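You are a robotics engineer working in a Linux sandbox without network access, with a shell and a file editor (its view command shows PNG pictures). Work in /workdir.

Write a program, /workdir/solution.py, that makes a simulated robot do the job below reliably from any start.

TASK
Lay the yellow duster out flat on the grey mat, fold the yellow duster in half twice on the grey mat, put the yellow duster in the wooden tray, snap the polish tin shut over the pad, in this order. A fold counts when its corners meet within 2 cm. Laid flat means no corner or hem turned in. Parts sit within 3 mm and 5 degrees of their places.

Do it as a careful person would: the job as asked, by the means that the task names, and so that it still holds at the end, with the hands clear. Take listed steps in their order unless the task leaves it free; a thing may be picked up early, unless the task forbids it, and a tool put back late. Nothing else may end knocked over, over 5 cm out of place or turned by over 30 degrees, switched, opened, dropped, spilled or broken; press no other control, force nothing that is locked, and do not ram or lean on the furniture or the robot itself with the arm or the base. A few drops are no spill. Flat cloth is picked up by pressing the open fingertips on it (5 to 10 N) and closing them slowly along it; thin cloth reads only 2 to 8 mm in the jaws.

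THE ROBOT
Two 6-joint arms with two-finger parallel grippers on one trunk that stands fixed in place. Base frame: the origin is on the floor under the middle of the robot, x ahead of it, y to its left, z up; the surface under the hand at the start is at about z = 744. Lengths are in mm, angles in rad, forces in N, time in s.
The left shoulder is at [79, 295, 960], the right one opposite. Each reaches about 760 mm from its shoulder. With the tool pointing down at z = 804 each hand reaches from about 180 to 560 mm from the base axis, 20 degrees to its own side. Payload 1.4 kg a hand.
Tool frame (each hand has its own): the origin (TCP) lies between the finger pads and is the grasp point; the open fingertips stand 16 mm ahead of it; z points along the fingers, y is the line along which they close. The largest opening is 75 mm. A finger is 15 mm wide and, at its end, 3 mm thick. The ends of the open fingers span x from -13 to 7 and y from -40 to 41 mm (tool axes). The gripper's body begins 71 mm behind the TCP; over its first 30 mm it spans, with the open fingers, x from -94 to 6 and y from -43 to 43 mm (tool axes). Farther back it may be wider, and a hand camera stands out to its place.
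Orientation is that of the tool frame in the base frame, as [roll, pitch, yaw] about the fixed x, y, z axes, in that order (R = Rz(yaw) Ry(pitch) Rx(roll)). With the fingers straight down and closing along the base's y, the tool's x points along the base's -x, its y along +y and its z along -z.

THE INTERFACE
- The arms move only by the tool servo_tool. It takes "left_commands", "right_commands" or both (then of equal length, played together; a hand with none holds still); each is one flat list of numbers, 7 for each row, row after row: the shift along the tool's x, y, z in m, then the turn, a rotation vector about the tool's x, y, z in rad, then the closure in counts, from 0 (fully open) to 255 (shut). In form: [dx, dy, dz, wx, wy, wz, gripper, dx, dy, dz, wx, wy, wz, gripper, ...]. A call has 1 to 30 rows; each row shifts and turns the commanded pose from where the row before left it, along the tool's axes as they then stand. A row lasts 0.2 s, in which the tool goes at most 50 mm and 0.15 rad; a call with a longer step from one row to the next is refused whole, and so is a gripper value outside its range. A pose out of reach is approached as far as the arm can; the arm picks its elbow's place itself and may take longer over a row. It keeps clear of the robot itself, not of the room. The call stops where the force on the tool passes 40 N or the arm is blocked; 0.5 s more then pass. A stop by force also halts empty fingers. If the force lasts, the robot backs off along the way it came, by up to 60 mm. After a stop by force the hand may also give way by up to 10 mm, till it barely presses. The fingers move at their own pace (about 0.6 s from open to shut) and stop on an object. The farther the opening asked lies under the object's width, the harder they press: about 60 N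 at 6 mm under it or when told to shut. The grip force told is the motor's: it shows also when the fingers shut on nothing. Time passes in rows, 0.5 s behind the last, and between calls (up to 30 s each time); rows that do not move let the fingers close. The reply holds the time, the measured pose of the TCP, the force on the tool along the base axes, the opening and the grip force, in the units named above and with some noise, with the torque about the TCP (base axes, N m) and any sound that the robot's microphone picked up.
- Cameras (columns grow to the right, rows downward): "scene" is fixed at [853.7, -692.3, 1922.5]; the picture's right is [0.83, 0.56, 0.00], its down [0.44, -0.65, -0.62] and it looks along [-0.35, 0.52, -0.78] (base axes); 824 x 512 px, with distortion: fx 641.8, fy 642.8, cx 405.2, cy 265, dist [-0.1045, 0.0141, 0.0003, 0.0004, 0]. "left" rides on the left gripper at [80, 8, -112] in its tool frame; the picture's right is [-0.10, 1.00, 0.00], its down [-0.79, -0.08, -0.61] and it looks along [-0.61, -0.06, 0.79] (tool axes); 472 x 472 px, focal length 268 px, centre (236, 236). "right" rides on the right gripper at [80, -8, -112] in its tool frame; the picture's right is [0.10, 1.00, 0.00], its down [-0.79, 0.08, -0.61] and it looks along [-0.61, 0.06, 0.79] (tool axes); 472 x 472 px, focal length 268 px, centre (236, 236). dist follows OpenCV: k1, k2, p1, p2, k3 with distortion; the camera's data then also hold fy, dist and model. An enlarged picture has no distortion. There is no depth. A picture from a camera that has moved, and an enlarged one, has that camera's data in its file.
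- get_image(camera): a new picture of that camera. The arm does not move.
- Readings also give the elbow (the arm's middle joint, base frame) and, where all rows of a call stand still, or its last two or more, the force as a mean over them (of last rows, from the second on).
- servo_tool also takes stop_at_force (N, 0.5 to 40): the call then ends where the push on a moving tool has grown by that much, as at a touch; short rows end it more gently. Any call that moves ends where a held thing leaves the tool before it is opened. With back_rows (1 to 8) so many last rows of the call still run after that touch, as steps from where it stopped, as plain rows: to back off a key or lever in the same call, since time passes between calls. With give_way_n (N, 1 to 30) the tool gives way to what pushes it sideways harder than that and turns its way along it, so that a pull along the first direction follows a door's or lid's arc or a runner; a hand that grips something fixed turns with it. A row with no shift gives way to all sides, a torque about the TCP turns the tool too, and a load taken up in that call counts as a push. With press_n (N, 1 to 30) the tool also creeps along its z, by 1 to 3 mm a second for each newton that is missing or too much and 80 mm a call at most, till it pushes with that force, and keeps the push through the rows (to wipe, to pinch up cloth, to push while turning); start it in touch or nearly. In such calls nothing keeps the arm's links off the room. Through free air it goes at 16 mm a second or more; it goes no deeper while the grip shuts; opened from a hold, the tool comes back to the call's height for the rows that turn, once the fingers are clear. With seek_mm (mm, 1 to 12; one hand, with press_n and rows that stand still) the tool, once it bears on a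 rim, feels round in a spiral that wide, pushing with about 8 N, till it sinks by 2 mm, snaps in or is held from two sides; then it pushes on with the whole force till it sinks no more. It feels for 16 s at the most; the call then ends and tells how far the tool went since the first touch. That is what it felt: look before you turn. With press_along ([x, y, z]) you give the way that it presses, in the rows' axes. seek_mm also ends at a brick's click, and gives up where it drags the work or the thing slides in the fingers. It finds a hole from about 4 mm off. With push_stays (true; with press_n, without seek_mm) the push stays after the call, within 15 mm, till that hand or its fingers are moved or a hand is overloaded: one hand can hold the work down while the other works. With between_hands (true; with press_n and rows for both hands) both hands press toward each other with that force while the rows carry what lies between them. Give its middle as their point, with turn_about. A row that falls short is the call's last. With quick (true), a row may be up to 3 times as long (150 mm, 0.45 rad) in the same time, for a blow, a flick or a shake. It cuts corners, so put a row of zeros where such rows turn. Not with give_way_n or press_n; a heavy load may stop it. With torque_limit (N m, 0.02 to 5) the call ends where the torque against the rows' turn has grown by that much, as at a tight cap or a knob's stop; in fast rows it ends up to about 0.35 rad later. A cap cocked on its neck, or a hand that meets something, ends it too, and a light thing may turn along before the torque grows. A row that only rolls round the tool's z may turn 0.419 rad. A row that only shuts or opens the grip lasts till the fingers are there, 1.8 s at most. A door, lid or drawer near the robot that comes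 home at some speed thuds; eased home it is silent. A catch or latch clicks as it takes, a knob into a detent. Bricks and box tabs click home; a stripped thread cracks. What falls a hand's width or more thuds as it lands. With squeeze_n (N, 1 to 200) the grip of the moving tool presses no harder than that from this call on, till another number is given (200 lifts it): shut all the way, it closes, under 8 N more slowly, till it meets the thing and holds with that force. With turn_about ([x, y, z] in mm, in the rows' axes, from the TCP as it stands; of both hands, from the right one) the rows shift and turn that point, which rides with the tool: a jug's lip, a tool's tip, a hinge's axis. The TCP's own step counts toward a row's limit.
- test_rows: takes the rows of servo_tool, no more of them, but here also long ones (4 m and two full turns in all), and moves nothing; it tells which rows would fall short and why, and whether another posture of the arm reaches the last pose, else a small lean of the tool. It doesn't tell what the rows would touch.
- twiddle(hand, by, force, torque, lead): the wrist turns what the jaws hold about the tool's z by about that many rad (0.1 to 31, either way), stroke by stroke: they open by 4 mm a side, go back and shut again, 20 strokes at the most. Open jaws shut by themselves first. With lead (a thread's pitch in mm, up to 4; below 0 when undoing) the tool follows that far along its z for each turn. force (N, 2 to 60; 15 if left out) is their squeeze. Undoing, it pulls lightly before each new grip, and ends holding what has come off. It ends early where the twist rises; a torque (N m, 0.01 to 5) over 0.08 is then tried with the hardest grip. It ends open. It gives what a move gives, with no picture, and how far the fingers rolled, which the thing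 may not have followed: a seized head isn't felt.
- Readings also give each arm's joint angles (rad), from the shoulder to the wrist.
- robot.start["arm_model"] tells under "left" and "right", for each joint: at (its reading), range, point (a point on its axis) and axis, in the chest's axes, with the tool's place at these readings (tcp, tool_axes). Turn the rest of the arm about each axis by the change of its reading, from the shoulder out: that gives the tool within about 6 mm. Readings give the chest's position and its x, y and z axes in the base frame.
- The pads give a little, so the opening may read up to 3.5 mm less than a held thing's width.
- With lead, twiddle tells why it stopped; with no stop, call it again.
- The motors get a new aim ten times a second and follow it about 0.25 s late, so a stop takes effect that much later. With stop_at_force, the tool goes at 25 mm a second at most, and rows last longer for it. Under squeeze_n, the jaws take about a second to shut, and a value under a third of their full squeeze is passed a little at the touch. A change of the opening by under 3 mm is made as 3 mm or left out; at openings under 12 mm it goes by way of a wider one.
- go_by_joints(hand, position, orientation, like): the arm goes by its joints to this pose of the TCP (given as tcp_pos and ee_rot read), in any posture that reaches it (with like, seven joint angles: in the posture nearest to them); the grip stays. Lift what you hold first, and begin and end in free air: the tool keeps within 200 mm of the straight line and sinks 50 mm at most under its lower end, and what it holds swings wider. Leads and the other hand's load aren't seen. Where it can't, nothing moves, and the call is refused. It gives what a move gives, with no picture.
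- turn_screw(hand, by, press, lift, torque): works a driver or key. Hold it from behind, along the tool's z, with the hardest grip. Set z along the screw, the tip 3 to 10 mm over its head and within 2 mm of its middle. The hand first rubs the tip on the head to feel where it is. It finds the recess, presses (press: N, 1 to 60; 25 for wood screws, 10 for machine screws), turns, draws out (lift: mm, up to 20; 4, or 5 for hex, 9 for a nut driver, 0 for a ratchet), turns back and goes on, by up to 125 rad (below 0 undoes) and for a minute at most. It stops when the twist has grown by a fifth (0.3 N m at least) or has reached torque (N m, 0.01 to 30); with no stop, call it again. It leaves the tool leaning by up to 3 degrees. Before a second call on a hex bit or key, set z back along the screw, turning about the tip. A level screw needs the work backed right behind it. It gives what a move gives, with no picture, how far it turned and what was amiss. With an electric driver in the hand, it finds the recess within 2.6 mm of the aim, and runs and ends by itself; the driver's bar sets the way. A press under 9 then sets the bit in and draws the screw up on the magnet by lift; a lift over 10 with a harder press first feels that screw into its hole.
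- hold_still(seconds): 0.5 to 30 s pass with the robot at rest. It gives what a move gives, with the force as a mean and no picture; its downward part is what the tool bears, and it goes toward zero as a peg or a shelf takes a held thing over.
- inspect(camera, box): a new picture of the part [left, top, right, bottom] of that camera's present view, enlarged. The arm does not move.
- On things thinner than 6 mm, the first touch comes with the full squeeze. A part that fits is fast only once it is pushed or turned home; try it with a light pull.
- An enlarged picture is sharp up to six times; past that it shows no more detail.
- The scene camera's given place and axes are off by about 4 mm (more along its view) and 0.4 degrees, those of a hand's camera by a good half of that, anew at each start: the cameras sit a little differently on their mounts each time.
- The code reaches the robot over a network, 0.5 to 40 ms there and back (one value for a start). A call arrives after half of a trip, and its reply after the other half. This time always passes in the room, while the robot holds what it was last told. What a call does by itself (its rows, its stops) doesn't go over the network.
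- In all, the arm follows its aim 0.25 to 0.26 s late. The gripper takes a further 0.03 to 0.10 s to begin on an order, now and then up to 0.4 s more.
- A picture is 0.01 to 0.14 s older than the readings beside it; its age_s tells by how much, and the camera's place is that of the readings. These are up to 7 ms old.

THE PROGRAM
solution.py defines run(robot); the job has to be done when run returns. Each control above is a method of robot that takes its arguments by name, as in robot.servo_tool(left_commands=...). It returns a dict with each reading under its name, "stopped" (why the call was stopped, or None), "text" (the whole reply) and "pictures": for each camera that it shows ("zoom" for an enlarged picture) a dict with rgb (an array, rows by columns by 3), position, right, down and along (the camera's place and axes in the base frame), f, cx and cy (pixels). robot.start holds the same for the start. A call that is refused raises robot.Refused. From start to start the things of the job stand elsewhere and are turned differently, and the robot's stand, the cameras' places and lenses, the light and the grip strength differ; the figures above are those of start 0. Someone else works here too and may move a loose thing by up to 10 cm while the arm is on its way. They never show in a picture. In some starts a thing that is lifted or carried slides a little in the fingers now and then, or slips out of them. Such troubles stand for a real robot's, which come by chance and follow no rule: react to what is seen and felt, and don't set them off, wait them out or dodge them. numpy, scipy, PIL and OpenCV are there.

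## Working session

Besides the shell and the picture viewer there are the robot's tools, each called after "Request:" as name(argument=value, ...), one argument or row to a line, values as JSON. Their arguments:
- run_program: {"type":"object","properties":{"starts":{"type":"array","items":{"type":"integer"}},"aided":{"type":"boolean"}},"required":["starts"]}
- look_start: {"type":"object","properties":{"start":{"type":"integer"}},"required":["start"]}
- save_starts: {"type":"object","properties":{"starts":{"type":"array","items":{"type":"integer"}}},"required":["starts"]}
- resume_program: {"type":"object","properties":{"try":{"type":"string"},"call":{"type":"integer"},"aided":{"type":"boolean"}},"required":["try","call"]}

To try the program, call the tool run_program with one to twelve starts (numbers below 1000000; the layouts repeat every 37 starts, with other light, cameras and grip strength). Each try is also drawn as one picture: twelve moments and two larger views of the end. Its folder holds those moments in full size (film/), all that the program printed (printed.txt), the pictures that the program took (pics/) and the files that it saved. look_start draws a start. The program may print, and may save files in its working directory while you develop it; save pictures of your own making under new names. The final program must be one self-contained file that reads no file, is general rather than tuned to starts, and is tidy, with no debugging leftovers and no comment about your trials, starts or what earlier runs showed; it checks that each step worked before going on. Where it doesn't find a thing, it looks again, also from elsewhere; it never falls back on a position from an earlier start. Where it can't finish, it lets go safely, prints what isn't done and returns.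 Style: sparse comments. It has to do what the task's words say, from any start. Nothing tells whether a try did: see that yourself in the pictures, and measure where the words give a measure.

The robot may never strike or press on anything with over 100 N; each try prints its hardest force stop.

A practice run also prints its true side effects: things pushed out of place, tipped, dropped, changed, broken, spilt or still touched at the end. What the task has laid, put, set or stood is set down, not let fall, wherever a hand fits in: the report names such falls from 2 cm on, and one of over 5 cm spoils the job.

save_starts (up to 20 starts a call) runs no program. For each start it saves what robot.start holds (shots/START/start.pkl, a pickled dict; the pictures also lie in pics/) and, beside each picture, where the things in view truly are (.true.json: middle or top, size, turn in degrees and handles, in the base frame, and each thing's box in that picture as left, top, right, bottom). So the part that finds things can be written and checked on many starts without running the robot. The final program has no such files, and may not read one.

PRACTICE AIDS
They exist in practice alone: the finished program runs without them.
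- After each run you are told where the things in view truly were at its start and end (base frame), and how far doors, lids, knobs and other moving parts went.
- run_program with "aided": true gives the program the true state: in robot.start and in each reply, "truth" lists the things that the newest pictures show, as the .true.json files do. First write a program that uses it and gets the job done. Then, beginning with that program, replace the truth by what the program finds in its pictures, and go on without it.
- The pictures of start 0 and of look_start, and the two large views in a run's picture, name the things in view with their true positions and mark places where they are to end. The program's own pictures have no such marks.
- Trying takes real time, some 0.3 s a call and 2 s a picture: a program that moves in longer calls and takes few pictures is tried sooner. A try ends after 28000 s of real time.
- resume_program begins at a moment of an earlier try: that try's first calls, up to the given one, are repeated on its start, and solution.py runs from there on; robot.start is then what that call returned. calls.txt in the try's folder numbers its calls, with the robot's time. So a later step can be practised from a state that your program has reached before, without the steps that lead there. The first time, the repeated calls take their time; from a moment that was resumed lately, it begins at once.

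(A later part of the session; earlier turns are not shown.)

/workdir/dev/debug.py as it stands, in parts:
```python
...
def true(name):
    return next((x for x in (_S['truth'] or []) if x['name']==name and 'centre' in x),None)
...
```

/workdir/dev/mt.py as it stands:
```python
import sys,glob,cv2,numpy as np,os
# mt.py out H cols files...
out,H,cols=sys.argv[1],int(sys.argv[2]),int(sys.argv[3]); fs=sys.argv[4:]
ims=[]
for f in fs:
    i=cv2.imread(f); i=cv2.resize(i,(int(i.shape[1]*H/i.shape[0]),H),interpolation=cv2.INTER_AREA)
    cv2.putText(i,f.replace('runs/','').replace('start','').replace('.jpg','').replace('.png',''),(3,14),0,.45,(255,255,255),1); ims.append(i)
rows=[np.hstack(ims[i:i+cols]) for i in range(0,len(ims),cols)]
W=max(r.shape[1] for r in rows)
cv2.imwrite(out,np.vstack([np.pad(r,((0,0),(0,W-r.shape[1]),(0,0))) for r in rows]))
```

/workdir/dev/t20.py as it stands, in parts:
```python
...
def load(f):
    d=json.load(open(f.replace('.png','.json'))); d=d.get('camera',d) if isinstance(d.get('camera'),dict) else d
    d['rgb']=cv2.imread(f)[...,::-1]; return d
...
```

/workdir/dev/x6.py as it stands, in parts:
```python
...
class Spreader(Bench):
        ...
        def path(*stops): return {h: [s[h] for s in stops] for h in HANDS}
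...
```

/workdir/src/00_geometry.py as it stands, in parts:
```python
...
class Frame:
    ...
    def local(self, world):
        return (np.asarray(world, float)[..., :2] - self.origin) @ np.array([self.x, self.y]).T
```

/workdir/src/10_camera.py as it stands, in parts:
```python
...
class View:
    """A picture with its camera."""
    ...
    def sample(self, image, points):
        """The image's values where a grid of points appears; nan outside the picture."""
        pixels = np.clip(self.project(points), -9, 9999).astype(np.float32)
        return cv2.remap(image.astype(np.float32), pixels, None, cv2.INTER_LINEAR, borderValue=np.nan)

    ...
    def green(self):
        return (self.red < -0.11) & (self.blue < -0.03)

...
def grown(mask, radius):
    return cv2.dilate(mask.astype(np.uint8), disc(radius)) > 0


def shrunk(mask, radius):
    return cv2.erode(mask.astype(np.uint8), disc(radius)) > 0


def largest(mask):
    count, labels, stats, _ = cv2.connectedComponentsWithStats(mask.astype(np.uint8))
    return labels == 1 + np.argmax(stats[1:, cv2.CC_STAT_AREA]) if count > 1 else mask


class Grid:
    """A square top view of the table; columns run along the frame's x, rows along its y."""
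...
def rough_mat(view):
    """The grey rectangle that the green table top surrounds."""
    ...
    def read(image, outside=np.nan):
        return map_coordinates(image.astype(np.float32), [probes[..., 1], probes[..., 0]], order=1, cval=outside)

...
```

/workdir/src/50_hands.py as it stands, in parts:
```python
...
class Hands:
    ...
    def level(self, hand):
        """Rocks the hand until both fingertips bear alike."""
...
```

Request:
run_program(
  starts=[0,1,3,4,8,9,10,16,19,23],
  aided=true,
)

```text
start 0: the program ran to its end; ended at 83 s after 82 calls; force stops 0; side effects: none; picture: runs/043_start0/film.png
truly, at the start (base frame, mm): yellow duster middle [376.0, 24.0, 762.0], its own corners [[350.0, 71.0, 746.0], [274.0, -15.0, 731.0], [392.0, 24.0, 775.0], [497.0, 88.0, 741.0]], 29% lying open; grey mat top [545.0, -175.0, 744.0], turned -90.0 degrees; wooden tray top [560.0, 220.0, 746.0], turned -90.0 degrees; polish tin middle [387.0, 241.0, 763.0], turned -81.0 degrees; round pad middle [351.0, 147.0, 748.0], turned 101.0 degrees; polish tin lid middle [346.0, 335.0, 746.0], turned -28.0 degrees; wooden tray middle [560.0, 220.0, 755.0], turned -90.0 degrees
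truly, at the end (base frame, mm): yellow duster middle [376.0, 24.0, 761.0], its own corners [[350.0, 71.0, 746.0], [274.0, -15.0, 731.0], [392.0, 24.0, 775.0], [497.0, 88.0, 741.0]], 29% lying open; grey mat top [545.0, -175.0, 744.0], turned -90.0 degrees; wooden tray top [560.0, 220.0, 746.0], turned -90.0 degrees; polish tin middle [386.0, 240.0, 763.0], turned -81.0 degrees; polish tin lid middle [386.0, 240.0, 781.0], turned -29.0 degrees; wooden tray middle [560.0, 220.0, 755.0], turned -90.0 degrees; left chest side middle [545.0, -555.0, 813.0], turned -90.0 degrees; chest cover board middle [395.0, -615.0, 757.0], turned -90.0 degrees; chest partition middle [545.0, -615.0, 796.0], turned -90.0 degrees

start 1: the program ran to its end; ended at 84 s after 86 calls; force stops 0; side effects: none; picture: runs/043_start1/film.png
truly, at the start (base frame, mm): yellow duster middle [459.0, -40.0, 766.0], its own corners [[419.0, -21.0, 749.0], [383.0, -115.0, 747.0], [460.0, -57.0, 791.0], [523.0, 47.0, 785.0]], 26% lying open; grey mat top [595.0, -225.0, 744.0], turned -90.0 degrees; wooden tray top [610.0, 170.0, 746.0], turned -90.0 degrees; polish tin middle [435.0, 135.0, 763.0], turned -71.0 degrees; round pad middle [362.0, 67.0, 748.0], turned -17.0 degrees; polish tin lid middle [422.0, 259.0, 746.0], turned -117.0 degrees; wooden tray middle [610.0, 170.0, 755.0], turned -90.0 degrees
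truly, at the end (base frame, mm): yellow duster middle [459.0, -40.0, 766.0], its own corners [[419.0, -21.0, 749.0], [383.0, -115.0, 747.0], [460.0, -57.0, 791.0], [523.0, 47.0, 785.0]], 26% lying open; grey mat top [595.0, -225.0, 744.0], turned -90.0 degrees; wooden tray top [610.0, 170.0, 746.0], turned -90.0 degrees; polish tin middle [434.0, 134.0, 763.0], turned -71.0 degrees; polish tin lid middle [434.0, 134.0, 781.0], turned -116.0 degrees; wooden tray middle [610.0, 170.0, 755.0], turned -90.0 degrees

start 3: the program ran to its end; ended at 83 s after 83 calls; force stops 0; side effects: none; picture: runs/043_start3/film.png
truly, at the start (base frame, mm): yellow duster middle [429.0, -57.0, 765.0], its own corners [[398.0, -18.0, 746.0], [331.0, -108.0, 746.0], [433.0, -54.0, 776.0], [549.0, -18.0, 746.0]], 25% lying open; grey mat top [495.0, -175.0, 744.0], turned -90.0 degrees; wooden tray top [510.0, 220.0, 746.0], turned -90.0 degrees; polish tin middle [269.0, 237.0, 763.0], turned -148.0 degrees; round pad middle [338.0, 120.0, 748.0], turned 163.0 degrees; polish tin lid middle [333.0, 366.0, 746.0], turned 95.0 degrees; wooden tray middle [510.0, 220.0, 755.0], turned -90.0 degrees
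truly, at the end (base frame, mm): yellow duster middle [429.0, -57.0, 765.0], its own corners [[398.0, -18.0, 746.0], [331.0, -108.0, 746.0], [433.0, -54.0, 776.0], [549.0, -18.0, 746.0]], 25% lying open; grey mat top [495.0, -175.0, 744.0], turned -90.0 degrees; wooden tray top [510.0, 220.0, 746.0], turned -90.0 degrees; polish tin middle [267.0, 236.0, 763.0], turned -147.0 degrees; polish tin lid middle [267.0, 236.0, 781.0], turned 95.0 degrees; left chest side middle [495.0, -555.0, 813.0], turned -90.0 degrees; wooden tray middle [510.0, 220.0, 755.0], turned -90.0 degrees; chest cover board middle [345.0, -615.0, 757.0], turned -90.0 degrees; chest partition middle [495.0, -615.0, 796.0], turned -90.0 degrees

start 4: the program ran to its end; ended at 89 s after 86 calls; force stops 0; side effects: none; picture: runs/043_start4/film.png
truly, at the start (base frame, mm): yellow duster middle [446.0, -37.0, 766.0], its own corners [[408.0, 0.0, 745.0], [347.0, -96.0, 750.0], [481.0, -39.0, 785.0], [552.0, 23.0, 745.0]], 27% lying open; grey mat top [545.0, -225.0, 744.0], turned -90.0 degrees; wooden tray top [560.0, 170.0, 746.0], turned -90.0 degrees; polish tin middle [394.0, 84.0, 763.0], turned 6.0 degrees; round pad middle [335.0, 321.0, 748.0], turned 94.0 degrees; polish tin lid middle [376.0, 245.0, 746.0], turned -91.0 degrees; wooden tray middle [560.0, 170.0, 755.0], turned -90.0 degrees
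truly, at the end (base frame, mm): yellow duster middle [446.0, -37.0, 766.0], its own corners [[408.0, 0.0, 745.0], [347.0, -96.0, 750.0], [481.0, -39.0, 785.0], [552.0, 23.0, 745.0]], 27% lying open; grey mat top [545.0, -225.0, 744.0], turned -90.0 degrees; wooden tray top [560.0, 170.0, 746.0], turned -90.0 degrees; polish tin middle [394.0, 83.0, 763.0], turned 6.0 degrees; polish tin lid middle [394.0, 83.0, 781.0], turned -88.0 degrees; wooden tray middle [560.0, 170.0, 755.0], turned -90.0 degrees; left chest side middle [545.0, -605.0, 813.0], turned -90.0 degrees

start 8: the program ran to its end; ended at 91 s after 86 calls; force stops 0; side effects: none; picture: runs/043_start8/film.png
truly, at the start (base frame, mm): yellow duster middle [458.0, -72.0, 766.0], its own corners [[419.0, -52.0, 745.0], [382.0, -151.0, 748.0], [459.0, -92.0, 799.0], [537.0, 19.0, 745.0]], 27% lying open; grey mat top [545.0, -175.0, 744.0], turned -90.0 degrees; wooden tray top [560.0, 220.0, 746.0], turned -90.0 degrees; polish tin middle [370.0, 214.0, 763.0], turned 77.0 degrees; round pad middle [386.0, 133.0, 748.0], turned 56.0 degrees; polish tin lid middle [383.0, 332.0, 746.0], turned -104.0 degrees; wooden tray middle [560.0, 220.0, 755.0], turned -90.0 degrees
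truly, at the end (base frame, mm): yellow duster middle [458.0, -72.0, 766.0], its own corners [[419.0, -52.0, 745.0], [382.0, -151.0, 748.0], [459.0, -92.0, 799.0], [537.0, 19.0, 745.0]], 27% lying open; grey mat top [545.0, -175.0, 744.0], turned -90.0 degrees; wooden tray top [560.0, 220.0, 746.0], turned -90.0 degrees; polish tin middle [370.0, 214.0, 763.0], turned 77.0 degrees; round pad middle [371.0, 214.0, 774.0], turned 56.0 degrees; polish tin lid middle [383.0, 332.0, 746.0], turned -104.0 degrees; left chest side middle [545.0, -555.0, 813.0], turned -90.0 degrees; wooden tray middle [560.0, 220.0, 755.0], turned -90.0 degrees; chest cover board middle [395.0, -615.0, 757.0], turned -90.0 degrees; chest partition middle [545.0, -615.0, 796.0], turned -90.0 degrees
^^^^^^^^^^^^^^^^^^^^^^^^^^^^^^^^^^^^^^^^^^^^^^^^^^^^^^^^
  File "solution.py", line 1545, in tried
    return step()
  File "solution.py", line 1566, in <lambda>
    tried(4, lambda: tin.press_home(*tin.put_lid()), tin.give_back)
                                     ~~~~~~~~~~~^^
  File "solution.py", line 1504, in put_lid
    lid, tin = self.find(LID, FILLED_TIN)
               ~~~~~~~~~^^^^^^^^^^^^^^^^^
  File "solution.py", line 1405, in find
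    raise Setback(f'the {next(thing.name for thing in things if places[thing] is None)} is not in sight')
<run_path>.Setback: the tin is not in sight

start 9: the program ran to its end; ended at 65 s after 65 calls; force stops 0; side effects: none; picture: runs/043_start9/film.png
truly, at the start (base frame, mm): yellow duster middle [345.0, 156.0, 768.0], its own corners [[300.0, 179.0, 745.0], [281.0, 69.0, 748.0], [360.0, 161.0, 791.0], [415.0, 282.0, 756.0]], 23% lying open; grey mat top [495.0, -75.0, 744.0], turned -90.0 degrees; wooden tray top [510.0, 320.0, 746.0], turned -90.0 degrees; polish tin middle [328.0, 301.0, 763.0], turned -25.0 degrees; round pad middle [285.0, 220.0, 748.0], turned -46.0 degrees; polish tin lid middle [327.0, 412.0, 746.0], turned -157.0 degrees; wooden tray middle [510.0, 320.0, 755.0], turned -90.0 degrees
truly, at the end (base frame, mm): yellow duster middle [344.0, 157.0, 764.0], its own corners [[303.0, 179.0, 745.0], [277.0, 71.0, 748.0], [360.0, 163.0, 785.0], [415.0, 282.0, 751.0]], 25% lying open; grey mat top [495.0, -75.0, 744.0], turned -90.0 degrees; wooden tray top [510.0, 320.0, 746.0], turned -90.0 degrees; polish tin middle [328.0, 301.0, 763.0], turned -25.0 degrees; round pad middle [329.0, 300.0, 774.0], turned -38.0 degrees; polish tin lid middle [341.0, 497.0, 746.0], turned -161.0 degrees; wooden tray middle [510.0, 320.0, 755.0], turned -90.0 degrees; left chest side middle [495.0, -455.0, 813.0], turned -90.0 degrees; chest cover board middle [345.0, -515.0, 757.0], turned -90.0 degrees; chest partition middle [495.0, -515.0, 796.0], turned -90.0 degrees; right chest side middle [495.0, -575.0, 813.0], turned -90.0 degrees; board holder middle [520.0, -515.0, 751.0], turned -90.0 degrees; chest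 backboard middle [576.0, -515.0, 789.0], turned -90.0 degrees
^^^^^^^^^^^^^^^^^^
  File "solution.py", line 1548, in tried
    recover()
    ~~~~~~~^^
  File "solution.py", line 1536, in give_back
    self.bench.park([LEFT])
    ~~~~~~~~~~~~~~~^^^^^^^^
  File "solution.py", line 789, in park
    rig.go({hand: [(at(rig.tip(hand), max(rig.tip(hand)[2], 900)), None, None), PARKED[hand]] for hand in hands})
    ~~~~~~^^^^^^^^^^^^^^^^^^^^^^^^^^^^^^^^^^^^^^^^^^^^^^^^^^^^^^^^^^^^^^^^^^^^^^^^^^^^^^^^^^^^^^^^^^^^^^^^^^^^^^^
  File "solution.py", line 474, in go
    raise Setback('the arm was stopped on its way')
<run_path>.Setback: the arm was stopped on its way

start 10: the program ran to its end; ended at 55 s after 51 calls; force stops 3, the hardest at 40 N; side effects: none; picture: runs/043_start10/film.png
truly, at the start (base frame, mm): yellow duster middle [326.0, -26.0, 766.0], its own corners [[289.0, 23.0, 745.0], [215.0, -69.0, 748.0], [345.0, -32.0, 761.0], [451.0, 49.0, 750.0]], 28% lying open; grey mat top [445.0, -225.0, 744.0], turned -90.0 degrees; wooden tray top [460.0, 170.0, 746.0], turned -90.0 degrees; polish tin middle [265.0, 192.0, 763.0], turned 65.0 degrees; round pad middle [234.0, 77.0, 748.0], turned -95.0 degrees; polish tin lid middle [264.0, 343.0, 746.0], turned 173.0 degrees; wooden tray middle [460.0, 170.0, 755.0], turned -90.0 degrees
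truly, at the end (base frame, mm): yellow duster middle [325.0, -26.0, 765.0], its own corners [[289.0, 23.0, 745.0], [215.0, -69.0, 748.0], [345.0, -32.0, 761.0], [450.0, 49.0, 750.0]], 28% lying open; grey mat top [445.0, -225.0, 744.0], turned -90.0 degrees; wooden tray top [460.0, 170.0, 746.0], turned -90.0 degrees; polish tin middle [265.0, 192.0, 763.0], turned 65.0 degrees; round pad middle [266.0, 191.0, 774.0], turned -95.0 degrees; polish tin lid middle [264.0, 343.0, 746.0], turned 173.0 degrees; wooden tray middle [460.0, 170.0, 755.0], turned -90.0 degrees; left chest side middle [445.0, -605.0, 813.0], turned -90.0 degrees
^^^^^^^^^^^^^^^^^^
  File "solution.py", line 1548, in tried
    recover()
    ~~~~~~~^^
  File "solution.py", line 1536, in give_back
    self.bench.park([LEFT])
    ~~~~~~~~~~~~~~~^^^^^^^^
  File "solution.py", line 789, in park
    rig.go({hand: [(at(rig.tip(hand), max(rig.tip(hand)[2], 900)), None, None), PARKED[hand]] for hand in hands})
    ~~~~~~^^^^^^^^^^^^^^^^^^^^^^^^^^^^^^^^^^^^^^^^^^^^^^^^^^^^^^^^^^^^^^^^^^^^^^^^^^^^^^^^^^^^^^^^^^^^^^^^^^^^^^^
  File "solution.py", line 474, in go
    raise Setback('the arm was stopped on its way')
<run_path>.Setback: the arm was stopped on its way

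start 16: the program ran to its end; ended at 82 s after 82 calls; force stops 0; side effects: none; picture: runs/043_start16/film.png
truly, at the start (base frame, mm): yellow duster middle [509.0, -31.0, 765.0], its own corners [[468.0, 5.0, 748.0], [428.0, -91.0, 747.0], [493.0, -88.0, 755.0], [621.0, 87.0, 748.0]], 30% lying open; grey mat top [595.0, -125.0, 744.0], turned -90.0 degrees; wooden tray top [610.0, 270.0, 746.0], turned -90.0 degrees; polish tin middle [411.0, 404.0, 763.0], turned 100.0 degrees; round pad middle [409.0, 202.0, 748.0], turned 9.0 degrees; polish tin lid middle [410.0, 313.0, 746.0], turned 39.0 degrees; wooden tray middle [610.0, 270.0, 755.0], turned -90.0 degrees
truly, at the end (base frame, mm): yellow duster middle [509.0, -31.0, 765.0], its own corners [[468.0, 5.0, 748.0], [428.0, -91.0, 747.0], [493.0, -88.0, 755.0], [621.0, 87.0, 748.0]], 30% lying open; grey mat top [595.0, -125.0, 744.0], turned -90.0 degrees; wooden tray top [610.0, 270.0, 746.0], turned -90.0 degrees; polish tin middle [411.0, 405.0, 763.0], turned 100.0 degrees; polish tin lid middle [411.0, 405.0, 781.0], turned 39.0 degrees; chest cover board middle [445.0, -565.0, 757.0], turned -90.0 degrees; left chest side middle [595.0, -505.0, 813.0], turned -90.0 degrees; wooden tray middle [610.0, 270.0, 755.0], turned -90.0 degrees; chest partition middle [595.0, -565.0, 796.0], turned -90.0 degrees

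start 19: the program ran to its end; ended at 83 s after 85 calls; force stops 0; side effects: none; picture: runs/043_start19/film.png
truly, at the start (base frame, mm): yellow duster middle [484.0, 108.0, 765.0], its own corners [[455.0, 147.0, 750.0], [389.0, 40.0, 748.0], [508.0, 113.0, 778.0], [587.0, 199.0, 779.0]], 25% lying open; grey mat top [595.0, -75.0, 744.0], turned -90.0 degrees; wooden tray top [610.0, 320.0, 746.0], turned -90.0 degrees; polish tin middle [400.0, 286.0, 763.0], turned -21.0 degrees; round pad middle [408.0, 207.0, 748.0], turned -90.0 degrees; polish tin lid middle [428.0, 373.0, 746.0], turned -93.0 degrees; wooden tray middle [610.0, 320.0, 755.0], turned -90.0 degrees
truly, at the end (base frame, mm): yellow duster middle [484.0, 107.0, 765.0], its own corners [[456.0, 147.0, 750.0], [389.0, 40.0, 748.0], [508.0, 112.0, 777.0], [587.0, 199.0, 779.0]], 25% lying open; grey mat top [595.0, -75.0, 744.0], turned -90.0 degrees; wooden tray top [610.0, 320.0, 746.0], turned -90.0 degrees; polish tin middle [399.0, 286.0, 763.0], turned -21.0 degrees; polish tin lid middle [399.0, 286.0, 781.0], turned -93.0 degrees; chest cover board middle [445.0, -515.0, 757.0], turned -90.0 degrees; left chest side middle [595.0, -455.0, 813.0], turned -90.0 degrees; chest partition middle [595.0, -515.0, 796.0], turned -90.0 degrees; wooden tray middle [610.0, 320.0, 755.0], turned -90.0 degrees

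start 23: the program ran to its end; ended at 85 s after 87 calls; force stops 0; side effects: none; picture: runs/043_start23/film.png
truly, at the start (base frame, mm): yellow duster middle [423.0, -103.0, 765.0], its own corners [[386.0, -82.0, 746.0], [352.0, -181.0, 747.0], [429.0, -110.0, 790.0], [481.0, 40.0, 742.0]], 28% lying open; grey mat top [595.0, -225.0, 744.0], turned -90.0 degrees; wooden tray top [610.0, 170.0, 746.0], turned -90.0 degrees; polish tin middle [408.0, 158.0, 763.0], turned -89.0 degrees; round pad middle [389.0, 85.0, 748.0], turned -57.0 degrees; polish tin lid middle [441.0, 346.0, 746.0], turned 58.0 degrees; wooden tray middle [610.0, 170.0, 755.0], turned -90.0 degrees
truly, at the end (base frame, mm): yellow duster middle [423.0, -103.0, 765.0], its own corners [[386.0, -82.0, 746.0], [352.0, -181.0, 747.0], [429.0, -110.0, 790.0], [481.0, 40.0, 742.0]], 28% lying open; grey mat top [595.0, -225.0, 744.0], turned -90.0 degrees; wooden tray top [610.0, 170.0, 746.0], turned -90.0 degrees; polish tin middle [406.0, 162.0, 763.0], turned -89.0 degrees; polish tin lid middle [406.0, 162.0, 781.0], turned 57.0 degrees; wooden tray middle [610.0, 170.0, 755.0], turned -90.0 degrees
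```

```bash
cd /workdir; for s in 0 1 3 4 16 19 23; do echo "== $s"; grep -E "^LID|^in hand|SETBACK|sound|click|^PAD in" runs/043_start$s/log.txt | sed -E 's/tin \[.*//; s/level ([-0-9.]+) \[[^]]*\]/level \1/' | cut -c1-210; done; for s in 8 9 10; do echo "== $s"; grep -vE "get_image|inspect|sighted" runs/043_start$s/log.txt | grep -B9 -A2 -m2 SETBACK | cut -c1-230; done
```

```text
== 0
in hand pad True seen [ 1.4 -3.2] picked [0.2 0.4]
PAD in TRUE off [-1.4, 2.8] z 774.0 tilt 0 
in hand lid True seen [ 3. -2.] picked [ 0.3 -0.2]
LID over [388.3 240.1 793.2] TRUE off [-2.2, 1.8] z 799.0 tilt 1 
LID 4 level 44.21 [-0.2  0.2  5.6] TRUE off [-1.1, 0.9] z 792.0 tilt 1 
LID 8 level 43.75 [-0.2  1.3  8.2] TRUE off [-2.1, 0.8] z 792.0 tilt 1 
LID 14 level 36.69 [ 0.2 -0.4  1.2] TRUE off [0.0, 0.0] z 784.0 tilt 1 
LID 22 level 31.56 [ 1.1  0.4 22.3] TRUE off [0.0, 0.0] z 781.0 tilt 1 
LID 30 level 29.88 [-0.4  1.  29.4] TRUE off [0.0, 0.0] z 781.0 tilt 1 
LID pressed -5.6 [ 1.1  0.9 29.3] TRUE off [0.0, 0.0] z 781.0 tilt 0 
== 1
in hand pad True seen [-1.  -4.5] picked [ 0.4 -0.3]
PAD in TRUE off [1.0, 1.0] z 774.0 tilt 0 
in hand lid True seen [-1.6 -3.6] picked [0.3 0.7]
LID over [425.  138.9 786. ] TRUE off [3.2, 1.7] z 796.0 tilt 1 
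LID 4 level 46.09 [-0.7  1.3  5.5] TRUE off [2.1, 0.8] z 792.0 tilt 0 
LID 8 level 45.78 [-1.4  0.5  6.2] TRUE off [2.2, 1.8] z 792.0 tilt 0 
LID 14 level 43.33 [ 0.4  0.9 12.7] TRUE off [3.1, 0.7] z 791.0 tilt 4 
LID 22 level 37.38 [ 2.5 -0.1 21.6] TRUE off [4.1, 0.6] z 787.0 tilt 16 
LID 30 level 34.65 [ 2.4 -0.6 28.4] TRUE off [4.1, 0.6] z 786.0 tilt 15 
LID pressed -4.08 [ 1.4  0.5 30.2] TRUE off [0.0, 0.0] z 781.0 tilt 0 
== 3
in hand pad True seen [-1.7 -2.5] picked [ 0.8 -0.2]
PAD in TRUE off [1.1, 1.7] z 774.0 tilt 0 
in hand lid True seen [-1.  -1.3] picked [0.3 0.5]
LID over [275.4 227.6 786.2] TRUE off [1.7, 1.1] z 796.0 tilt 0 
LID 4 level 44.79 [ 1.  -0.7  0.1] TRUE off [0.8, 0.6] z 791.0 tilt 0 
LID 8 level 34.81 [0.6 1.6 8.3] TRUE off [0.0, 0.0] z 781.0 tilt 0 
LID 14 level 34.52 [ 0.7  1.1 14.3] TRUE off [0.0, 0.0] z 781.0 tilt 0 
LID 22 level 34.4 [ 0.5  2.3 20.6] TRUE off [0.0, 0.0] z 781.0 tilt 0 
LID 30 level 32.36 [ 1.1  2.6 28.7] TRUE off [0.0, 0.0] z 781.0 tilt 0 
LID pressed -3.67 [ 3.   2.4 28.1] TRUE off [0.0, 0.0] z 781.0 tilt 0 
== 4
in hand pad True seen [-0.5 -2.3] picked [0.8 0.8]
PAD in TRUE off [-0.0, 2.0] z 774.0 tilt 0 
in hand lid True seen [-2.2 -1.9] picked [0.5 0.7]
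LID over [399.8  89.1 789.7] TRUE off [2.2, 0.6] z 797.0 tilt 1 
LID 4 level 46.38 [0.5 1.5 5.9] TRUE off [3.1, 0.4] z 792.0 tilt 1 
LID 8 level 45.87 [ 1.3  0.7 10. ] TRUE off [3.3, 1.4] z 792.0 tilt 0 
LID 14 level 44.35 [ 1.7  0.1 13.6] TRUE off [3.1, 0.4] z 792.0 tilt 1 
LID 22 level 32.52 [ 3.1 -0.7 18. ] TRUE off [0.0, 0.0] z 781.0 tilt 1 
LID 30 level 29.45 [ 2.3 -0.4 28.8] TRUE off [0.0, 0.0] z 781.0 tilt 0 
LID pressed -4.05 [ 4.1  0.3 30.1] TRUE off [0.0, 0.0] z 781.0 tilt 0 
== 16
in hand pad True seen [-2.2 -3. ] picked [ 0.2 -0.8]
PAD in TRUE off [-2.9, 0.9] z 774.0 tilt 0 
in hand lid True seen [ 0.1 -2.2] picked [0.1 0.7]
LID over [407.5 406.3 789.9] TRUE off [-0.5, 1.3] z 797.0 tilt 0 
LID 4 level 40.34 [-0.1 -0.5  0.9] TRUE off [-0.5, 1.3] z 787.0 tilt 0 
LID 8 level 34.89 [-0.1 -0.8  8.5] TRUE off [0.0, 0.0] z 782.0 tilt 0 
LID 14 level 33.21 [-0.9 -0.8 12.8] TRUE off [0.0, 0.0] z 781.0 tilt 0 
LID 22 level 32.14 [ 0.9 -0.4 20.9] TRUE off [0.0, 0.0] z 781.0 tilt 0 
LID 30 level 30.01 [ 0.4 -2.5 28.4] TRUE off [0.0, 0.0] z 781.0 tilt 0 
LID pressed -4.48 [ 1.7 -1.6 29.9] TRUE off [0.0, 0.0] z 781.0 tilt 0 
== 19
in hand pad True seen [-3.9 -3.9] picked [1.7 0.5]
PAD in TRUE off [0.5, 2.2] z 774.0 tilt 0 
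in hand lid True seen [ 2.6 -2.8] picked [2.9 0.3]
LID over [404.8 279.2 787.7] TRUE off [1.0, 0.2] z 797.0 tilt 1 
LID 4 level 45.01 [ 0.1 -0.2  0.1] TRUE off [1.0, 0.2] z 791.0 tilt 0 
LID 8 level 35.38 [ 0.6 -0.3  8.4] TRUE off [0.0, 0.0] z 782.0 tilt 0 
LID 14 level 33.79 [ 1.4  0.5 15.4] TRUE off [0.0, 0.0] z 781.0 tilt 0 
LID 22 level 33.13 [ 1.1  0.4 21.3] TRUE off [0.0, 0.0] z 781.0 tilt 0 
LID 30 level 30.54 [ 0.9  1.  28.9] TRUE off [0.0, 0.0] z 781.0 tilt 0 
LID pressed -4.54 [ 1.1  1.4 29.4] TRUE off [0.0, 0.0] z 781.0 tilt 0 
== 23
in hand pad True seen [ 2.4 -3.1] picked [0.1 0.6]
PAD in TRUE off [-4.5, 0.3] z 774.0 tilt 0 
in hand lid True seen [ 0.6 -1.4] picked [0.2 0.7]
LID over [407.8 163.8 790.4] TRUE off [0.9, 1.1] z 796.0 tilt 0 
LID 4 level 41.65 [-0.1  0.5  0.9] TRUE off [0.9, 1.1] z 787.0 tilt 0 
LID 8 level 35.44 [ 0.7 -0.4  9.5] TRUE off [0.0, 0.0] z 782.0 tilt 0 
LID 14 level 34.02 [ 0.6  0.7 13.7] TRUE off [0.0, 0.0] z 781.0 tilt 0 
LID 22 level 33.2 [ 2.3 -0.5 20.8] TRUE off [0.0, 0.0] z 781.0 tilt 0 
LID 30 level 30.65 [ 1.6  1.3 28.6] TRUE off [0.0, 0.0] z 781.0 tilt 0 
LID pressed -3.92 [ 3.   0.5 30.3] TRUE off [0.0, 0.0] z 781.0 tilt 0 
== 8
  locate tin [367.  219.4] 0.32
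  #41 servo_tool t=42.2 w=58 4  l[394, 343, 1022] F[-1, 0, 0] g75.1
  locate tin [372.3 216.5] 0.36
  #43 servo_tool t=44.4 w=60 8  l[331, 97, 1023] F[-2, 1, -1] g75.1
  locate tin [369.2 213.8] 0.32
  #45 servo_tool t=46.5 w=62 7  l[358, 282, 1113] F[0, 0, -1] g75.1
  locate tin [522.2  34.5] 0.27
  #47 servo_tool t=48.9 w=64 9  l[341, -4, 1070] F[-1, 1, -1] g75.1
  locate tin [ 409.6 -131.7] 0.4
SETBACK the tin is not in sight
  #49 servo_tool t=49.7 w=65 1  l[341, -4, 1070] F[-1, 1, -2] g75.1
  #50 servo_tool t=52.3 w=67 10  l[319, 330, 1054] F[0, 0, 0] g75.1
--
  locate tin [366.5 218.9] 0.31
  #53 servo_tool t=55.1 w=70 4  l[393, 342, 1020] F[-1, 0, -1] g75.1
  locate tin [372.8 216. ] 0.43
  #55 servo_tool t=57.4 w=72 8  l[333, 98, 1024] F[-2, 2, -2] g75.1
  locate tin [369.2 211.6] 0.3
  #57 servo_tool t=59.4 w=74 7  l[356, 282, 1112] F[0, 0, -2] g75.1
  locate tin [522.5  34. ] 0.3
  #59 servo_tool t=61.8 w=76 9  l[340, -6, 1072] F[-1, 2, 0] g75.1
  locate tin [ 410.4 -132. ] 0.39
SETBACK the tin is not in sight
  #61 servo_tool t=62.7 w=78 1  l[340, -6, 1072] F[-1, 1, -1] g75.1
  #62 servo_tool t=65.2 w=79 10  l[320, 330, 1054] F[-1, -1, 0] g75.1
== 9
  #46 servo_tool t=46.4 w=70 1  l[327, 423, 762] F[-1, -1, 1] g74.5
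  #47 servo_tool t=47.2 w=71 1  l[327, 423, 762] F[1, 0, 0] g74.5
  #48 servo_tool t=48.7 w=72 5 {'press_n': 8} l[328, 424, 756] F[1, -1, 11] g74.5
touch lid [312.8 414.6 740. ] [ 1.1 -0.9 11. ] [312.2 414.5]
  #49 servo_tool t=49.4 w=73 1  l[327, 424, 757] F[2, -1, 8] g74.5
  #50 servo_tool t=50.1 w=73 1  l[327, 423, 757] F[0, 0, 2] g74.5
  #51 servo_tool t=50.8 w=73 1  l[327, 424, 757] F[1, 0, 1] g74.5
  #52 servo_tool t=52.3 w=74 2 {'squeeze_n': 200} l[325, 423, 757] F[1, 1, 0] g0.0
held lid 0.0 depth 0.9
SETBACK the lid is not in the fingers
  #53 servo_tool t=53.3 w=74 1  l[326, 423, 757] F[0, 0, 0] g11.9
  #54 servo_tool t=55.4 w=75 8  l[332, 330, 1060] F[0, 1, 0] g74.9
  #55 servo_tool t=56.5 w=76 3  l[334, 337, 1009] F[-1, -1, 0] g74.9
  locate lid [332.4 503.7] 0.88
  locate tin [318.2 304.5] 0.66
  #58 servo_tool t=57.4 w=78 1  l[334, 337, 1009] F[0, 0, 0] g74.9
  #59 servo_tool t=59.5 w=79 8  l[373, 511, 865] F[1, 0, 0] g74.9 the left forearm leant on something, up to 34 N stops so far: 1 stopped in row 8 (left hand): the arm was blocked (forearm on something outside); the commanded pose
  #60 servo_tool t=60.4 w=80 2  l[370, 510, 862] F[2, 0, -1] g74.9 the left forearm leant on something, up to 46 N hardest press of base, trunk or arm so far: 32 N stops so far: 2 stopped in row 2 (left hand): the arm was blocked;
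  #61 servo_tool t=61.4 w=81 2  l[373, 509, 858] F[2, -2, -1] g74.9 the left forearm leant on something, up to 49 N hardest press of base, trunk or arm so far: 42 N stops so far: 3 stopped in row 2 (left hand): the arm was blocked
SETBACK the arm was stopped on its way
  #62 servo_tool t=62.1 w=81 1  l[372, 509, 857] F[2, 0, 0] g74.9 the left forearm leant on something, up to 8 N hardest press of base, trunk or arm so far: 42 N stops so far: 3
  #63 servo_tool t=63.1 w=81 8  l[363, 504, 882] F[1, 0, 0] g74.9 the left forearm leant on something, up to 14 N hardest press of base, trunk or arm so far: 42 N stops so far: 4 stopped in row 3 (left hand): the arm was blocked; 
== 10
  locate pad [265.1 188.1] 0.95
PAD in TRUE off [-1.2, 0.7] z 774.0 tilt 0 tin [265.0, 192.0, 763.0] 0
  #41 servo_tool t=45.2 w=65 10  l[255, 188, 1010] F[0, 0, 0] g72.5
  locate lid [258.9 341.8] 0.91
  locate tin [261.6 189.3] 0.54
  #44 servo_tool t=46.3 w=67 1  l[255, 188, 1010] F[0, 0, -1] g72.5
  #45 servo_tool t=48.7 w=68 10  l[284, 340, 869] F[0, 0, 0] g70.8 stops so far: 1, the hardest at 40 N stopped in row 10 (left hand): the force on the tool passed its limit at 40 N (the readings are from after the stop); the comm
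  #46 servo_tool t=49.8 w=69 3  l[284, 332, 866] F[1, -2, -2] g74.8 stops so far: 2, the hardest at 40 N stopped in row 3 (left hand): the force on the tool passed its limit at 40 N (the readings are from after the stop); the comm
  #47 servo_tool t=51.0 w=69 3  l[286, 331, 862] F[-1, -2, 2] g74.8 the left forearm leant on something, up to 23 N stops so far: 3, the hardest at 40 N stopped in row 3 (left hand): the force on the tool passed its limit at 40 N 
SETBACK the arm was stopped on its way
  #48 servo_tool t=51.8 w=71 1  l[286, 333, 862] F[-1, -5, 2] g74.5 the left forearm leant on something, up to 16 N stops so far: 3, the hardest at 40 N
  #49 servo_tool t=52.7 w=71 9  l[277, 330, 874] F[0, -1, 0] g74.8 the left forearm leant on something, up to 31 N stops so far: 4, the hardest at 40 N stopped in row 3 (left hand): the arm was blocked (forearm on something outsid
```

```bash
cd /workdir; ls runs/043_start9/film runs/043_start10/film | head -30 | tr '\n' ' '; python3 dev/mt.py view/a.jpg 480 3 $(ls runs/043_start9/film/* | tail -1) $(ls runs/043_start10/film/* | tail -1) $(ls runs/043_start8/k*.jpg | sed -n 5p)  runs/043_start9/pics/000_scene.png runs/043_start10/pics/000_scene.png $(ls runs/043_start8/k*.jpg | sed -n 4p); tail -3 runs/043_start10/calls.txt | cut -c1-300
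```

```text
runs/043_start10/film: 00_0s.png 01_0s.png 02_5s.png 03_11s.png 04_16s.png 05_22s.png 06_28s.png 07_34s.png 08_39s.png 09_45s.png 10_51s.png 11_55s.png  runs/043_start9/film: 00_0s.png 01_0s.png 02_5s.png 03_16s.png 04_21s.png 05_26s.png 06_38s.png 07_44s.png 08_49s.png 09_55s.png 10_60s.png 11_65s.png 49 52.7 s servo_tool
50 53.9 s servo_tool
51 54.9 s servo_tool
```

View /workdir/view/a.jpg

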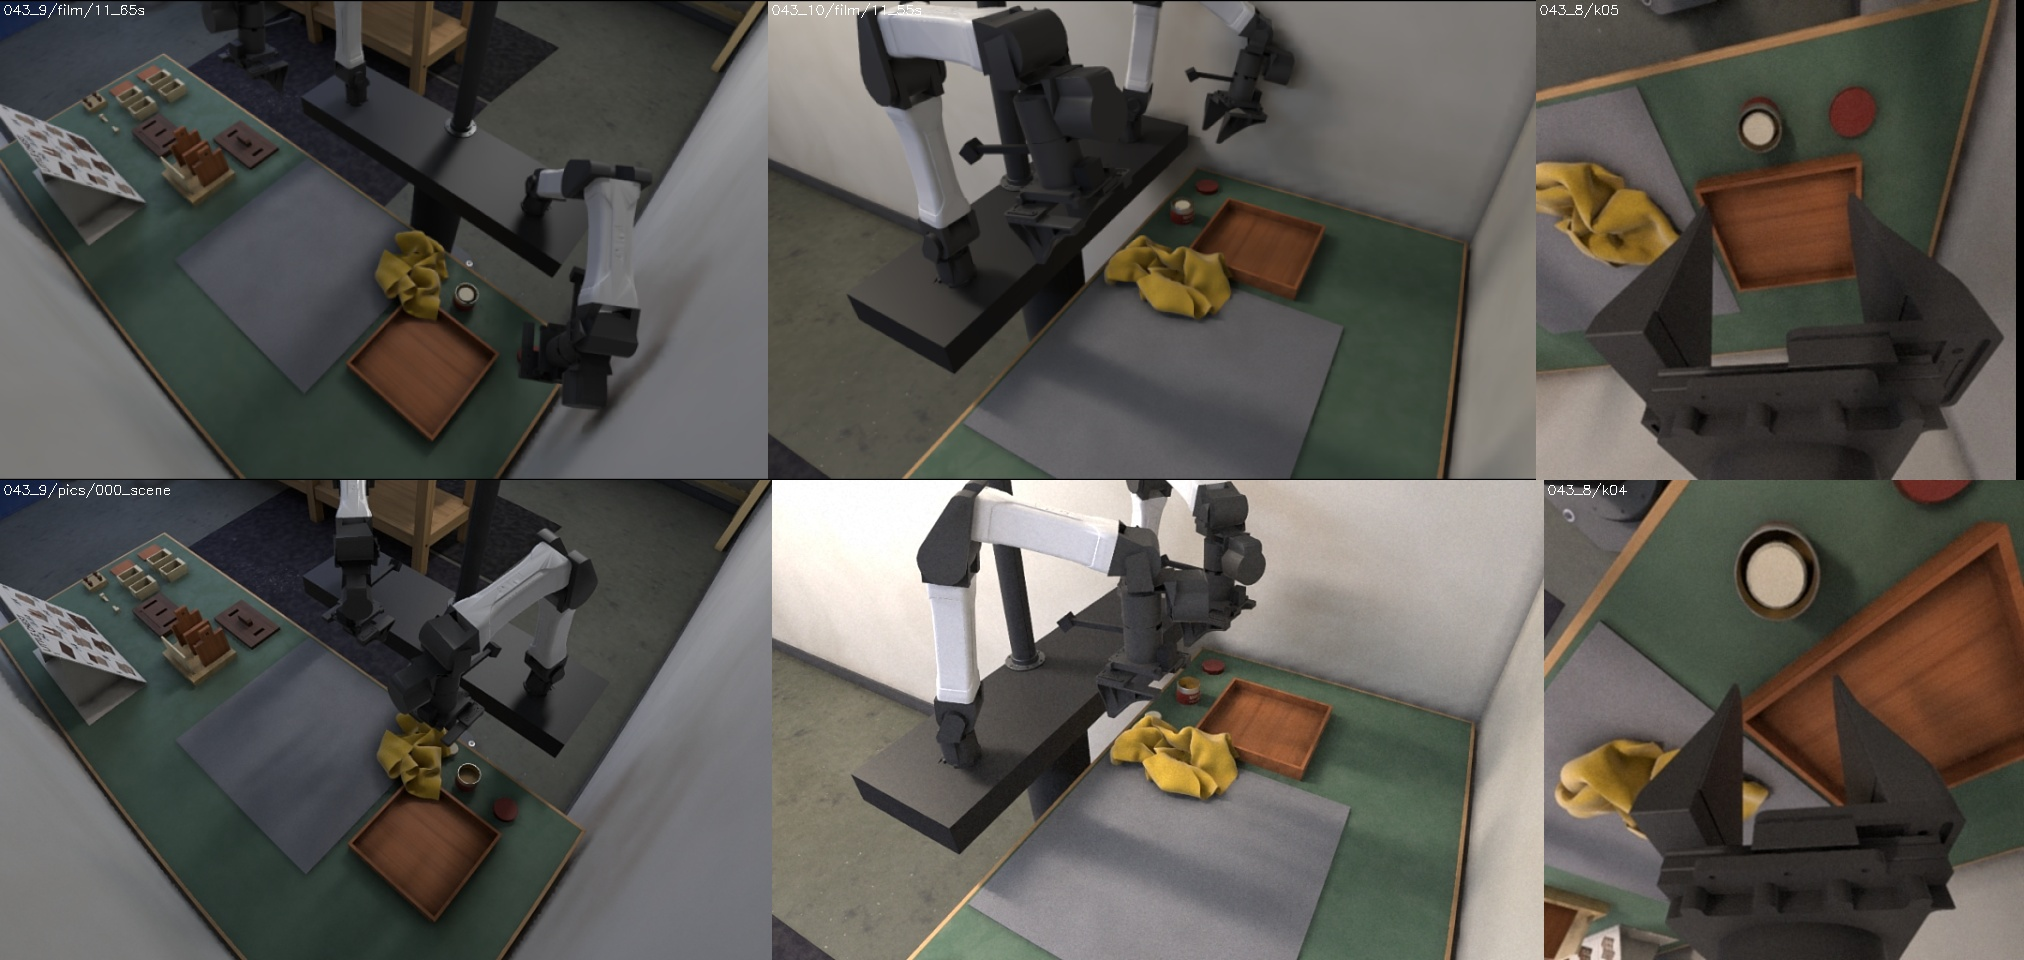

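```bash
cd /workdir; cat dev/lib.py | head -30; cat > dev/t25.py <<'E'
import sys,glob,pickle,json; sys.path.insert(0,'/workdir')
src=''.join(open(f).read() for f in sorted(glob.glob('/workdir/src/*.py'))); exec(src); note=lambda *a:None
ims=[]
for s in range(37):
    try: st=pickle.load(open(f'shots/{s}/start.pkl','rb'))
    except: continue
    T={t['name']:t for t in json.load(open(glob.glob(f'shots/{s}/pics/*scene.true.json')[0]))} if 0 else None
    v=View(st['pictures']['scene']); m=rough_mat(v)
    g=Grid(m,1100,4); gr=np.nan_to_num(v.sample(v.green(),g.level(740)))>.5
    gr=largest(grown(shrunk(gr,2),8))&gr
    P=m.local(g.points[gr]); print(s,m.origin.round(),round(m.yaw*57.3),'x',np.percentile(P[:,0],[.2,99.8]),'y',np.percentile(P[:,1],[.2,99.8]))
    if s in (9,10,28,6): ims.append(np.nan_to_num(np.dstack([v.sample(v.rgb[...,i],g.level(740)) for i in (2,1,0)])).astype(np.uint8))
cv2.imwrite('view/a.jpg',np.hstack(ims))
E
python3 dev/t25.py | awk 'NR%3==1 || /^28/'
```

```text
import glob,pickle,json,time,sys,os
for _f in sorted(glob.glob('/workdir/src/*.py')): exec(compile(open(_f).read(),_f,'exec'))
np.set_printoptions(linewidth=200,suppress=True,precision=1)
def truth(s): return {x['name']+('_t' if 'top' in x else ''):x for x in json.load(open(f'/workdir/shots/{s}/pics/000_scene.true.json'))['things']}
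def shot(s): return pickle.load(open(f'/workdir/shots/{s}/start.pkl','rb'))
0 [ 544. -179.] -3 x [-260.  432.] y [-76. 656.]
3 [ 494. -182.] 0 x [-240.  432.] y [-35.304 648.   ]
6 [ 500. -176.] 0 x [-244.  436.] y [-1096.   644.]
9 [500. -56.] 0 x [-236.  432.] y [-804.  632.]
12 [ 548. -122.] 0 x [-244.  436.] y [ 44. 652.]
15 [ 499. -129.] -3 x [-256.  428.] y [ 64. 660.]
18 [ 596. -224.] 0 x [-244.  432.] y [-140.  648.]
21 [ 548. -170.] 0 x [-236.  436.] y [-324.  640.]
24 [ 494. -170.] 0 x [-240.  436.] y [ 40. 648.]
27 [ 542. -224.] 0 x [-240.  436.] y [-88. 644.]
28 [ 330. -227.] -45 x [-236.  436.] y [ 76. 640.]
30 [ 488. -176.] 0 x [-240.  440.] y [-32. 648.]
33 [ 548. -236.] 0 x [-236.  436.] y [ 64. 648.]
36 [ 500. -128.] 0 x [-240.  440.] y [ 16. 656.]
```

```bash
cd /workdir; python3 - <<'E'
import glob,pickle,cv2,numpy as np
ims=[]
for f in sorted(glob.glob('runs/043_start*/k*.pkl')):
    k=pickle.load(open(f,'rb'))
    if k['tag'] in('ztin','zover','zshut'): ims.append((k['tag'],cv2.resize(k['rgb'][...,::-1],(280,280),interpolation=cv2.INTER_AREA)))
cv2.imwrite('view/a.jpg',np.vstack([np.hstack([i for t,i in ims if t==tag]) for tag in ('ztin','zover','zshut')]))
E
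```

```text
(no output)
```

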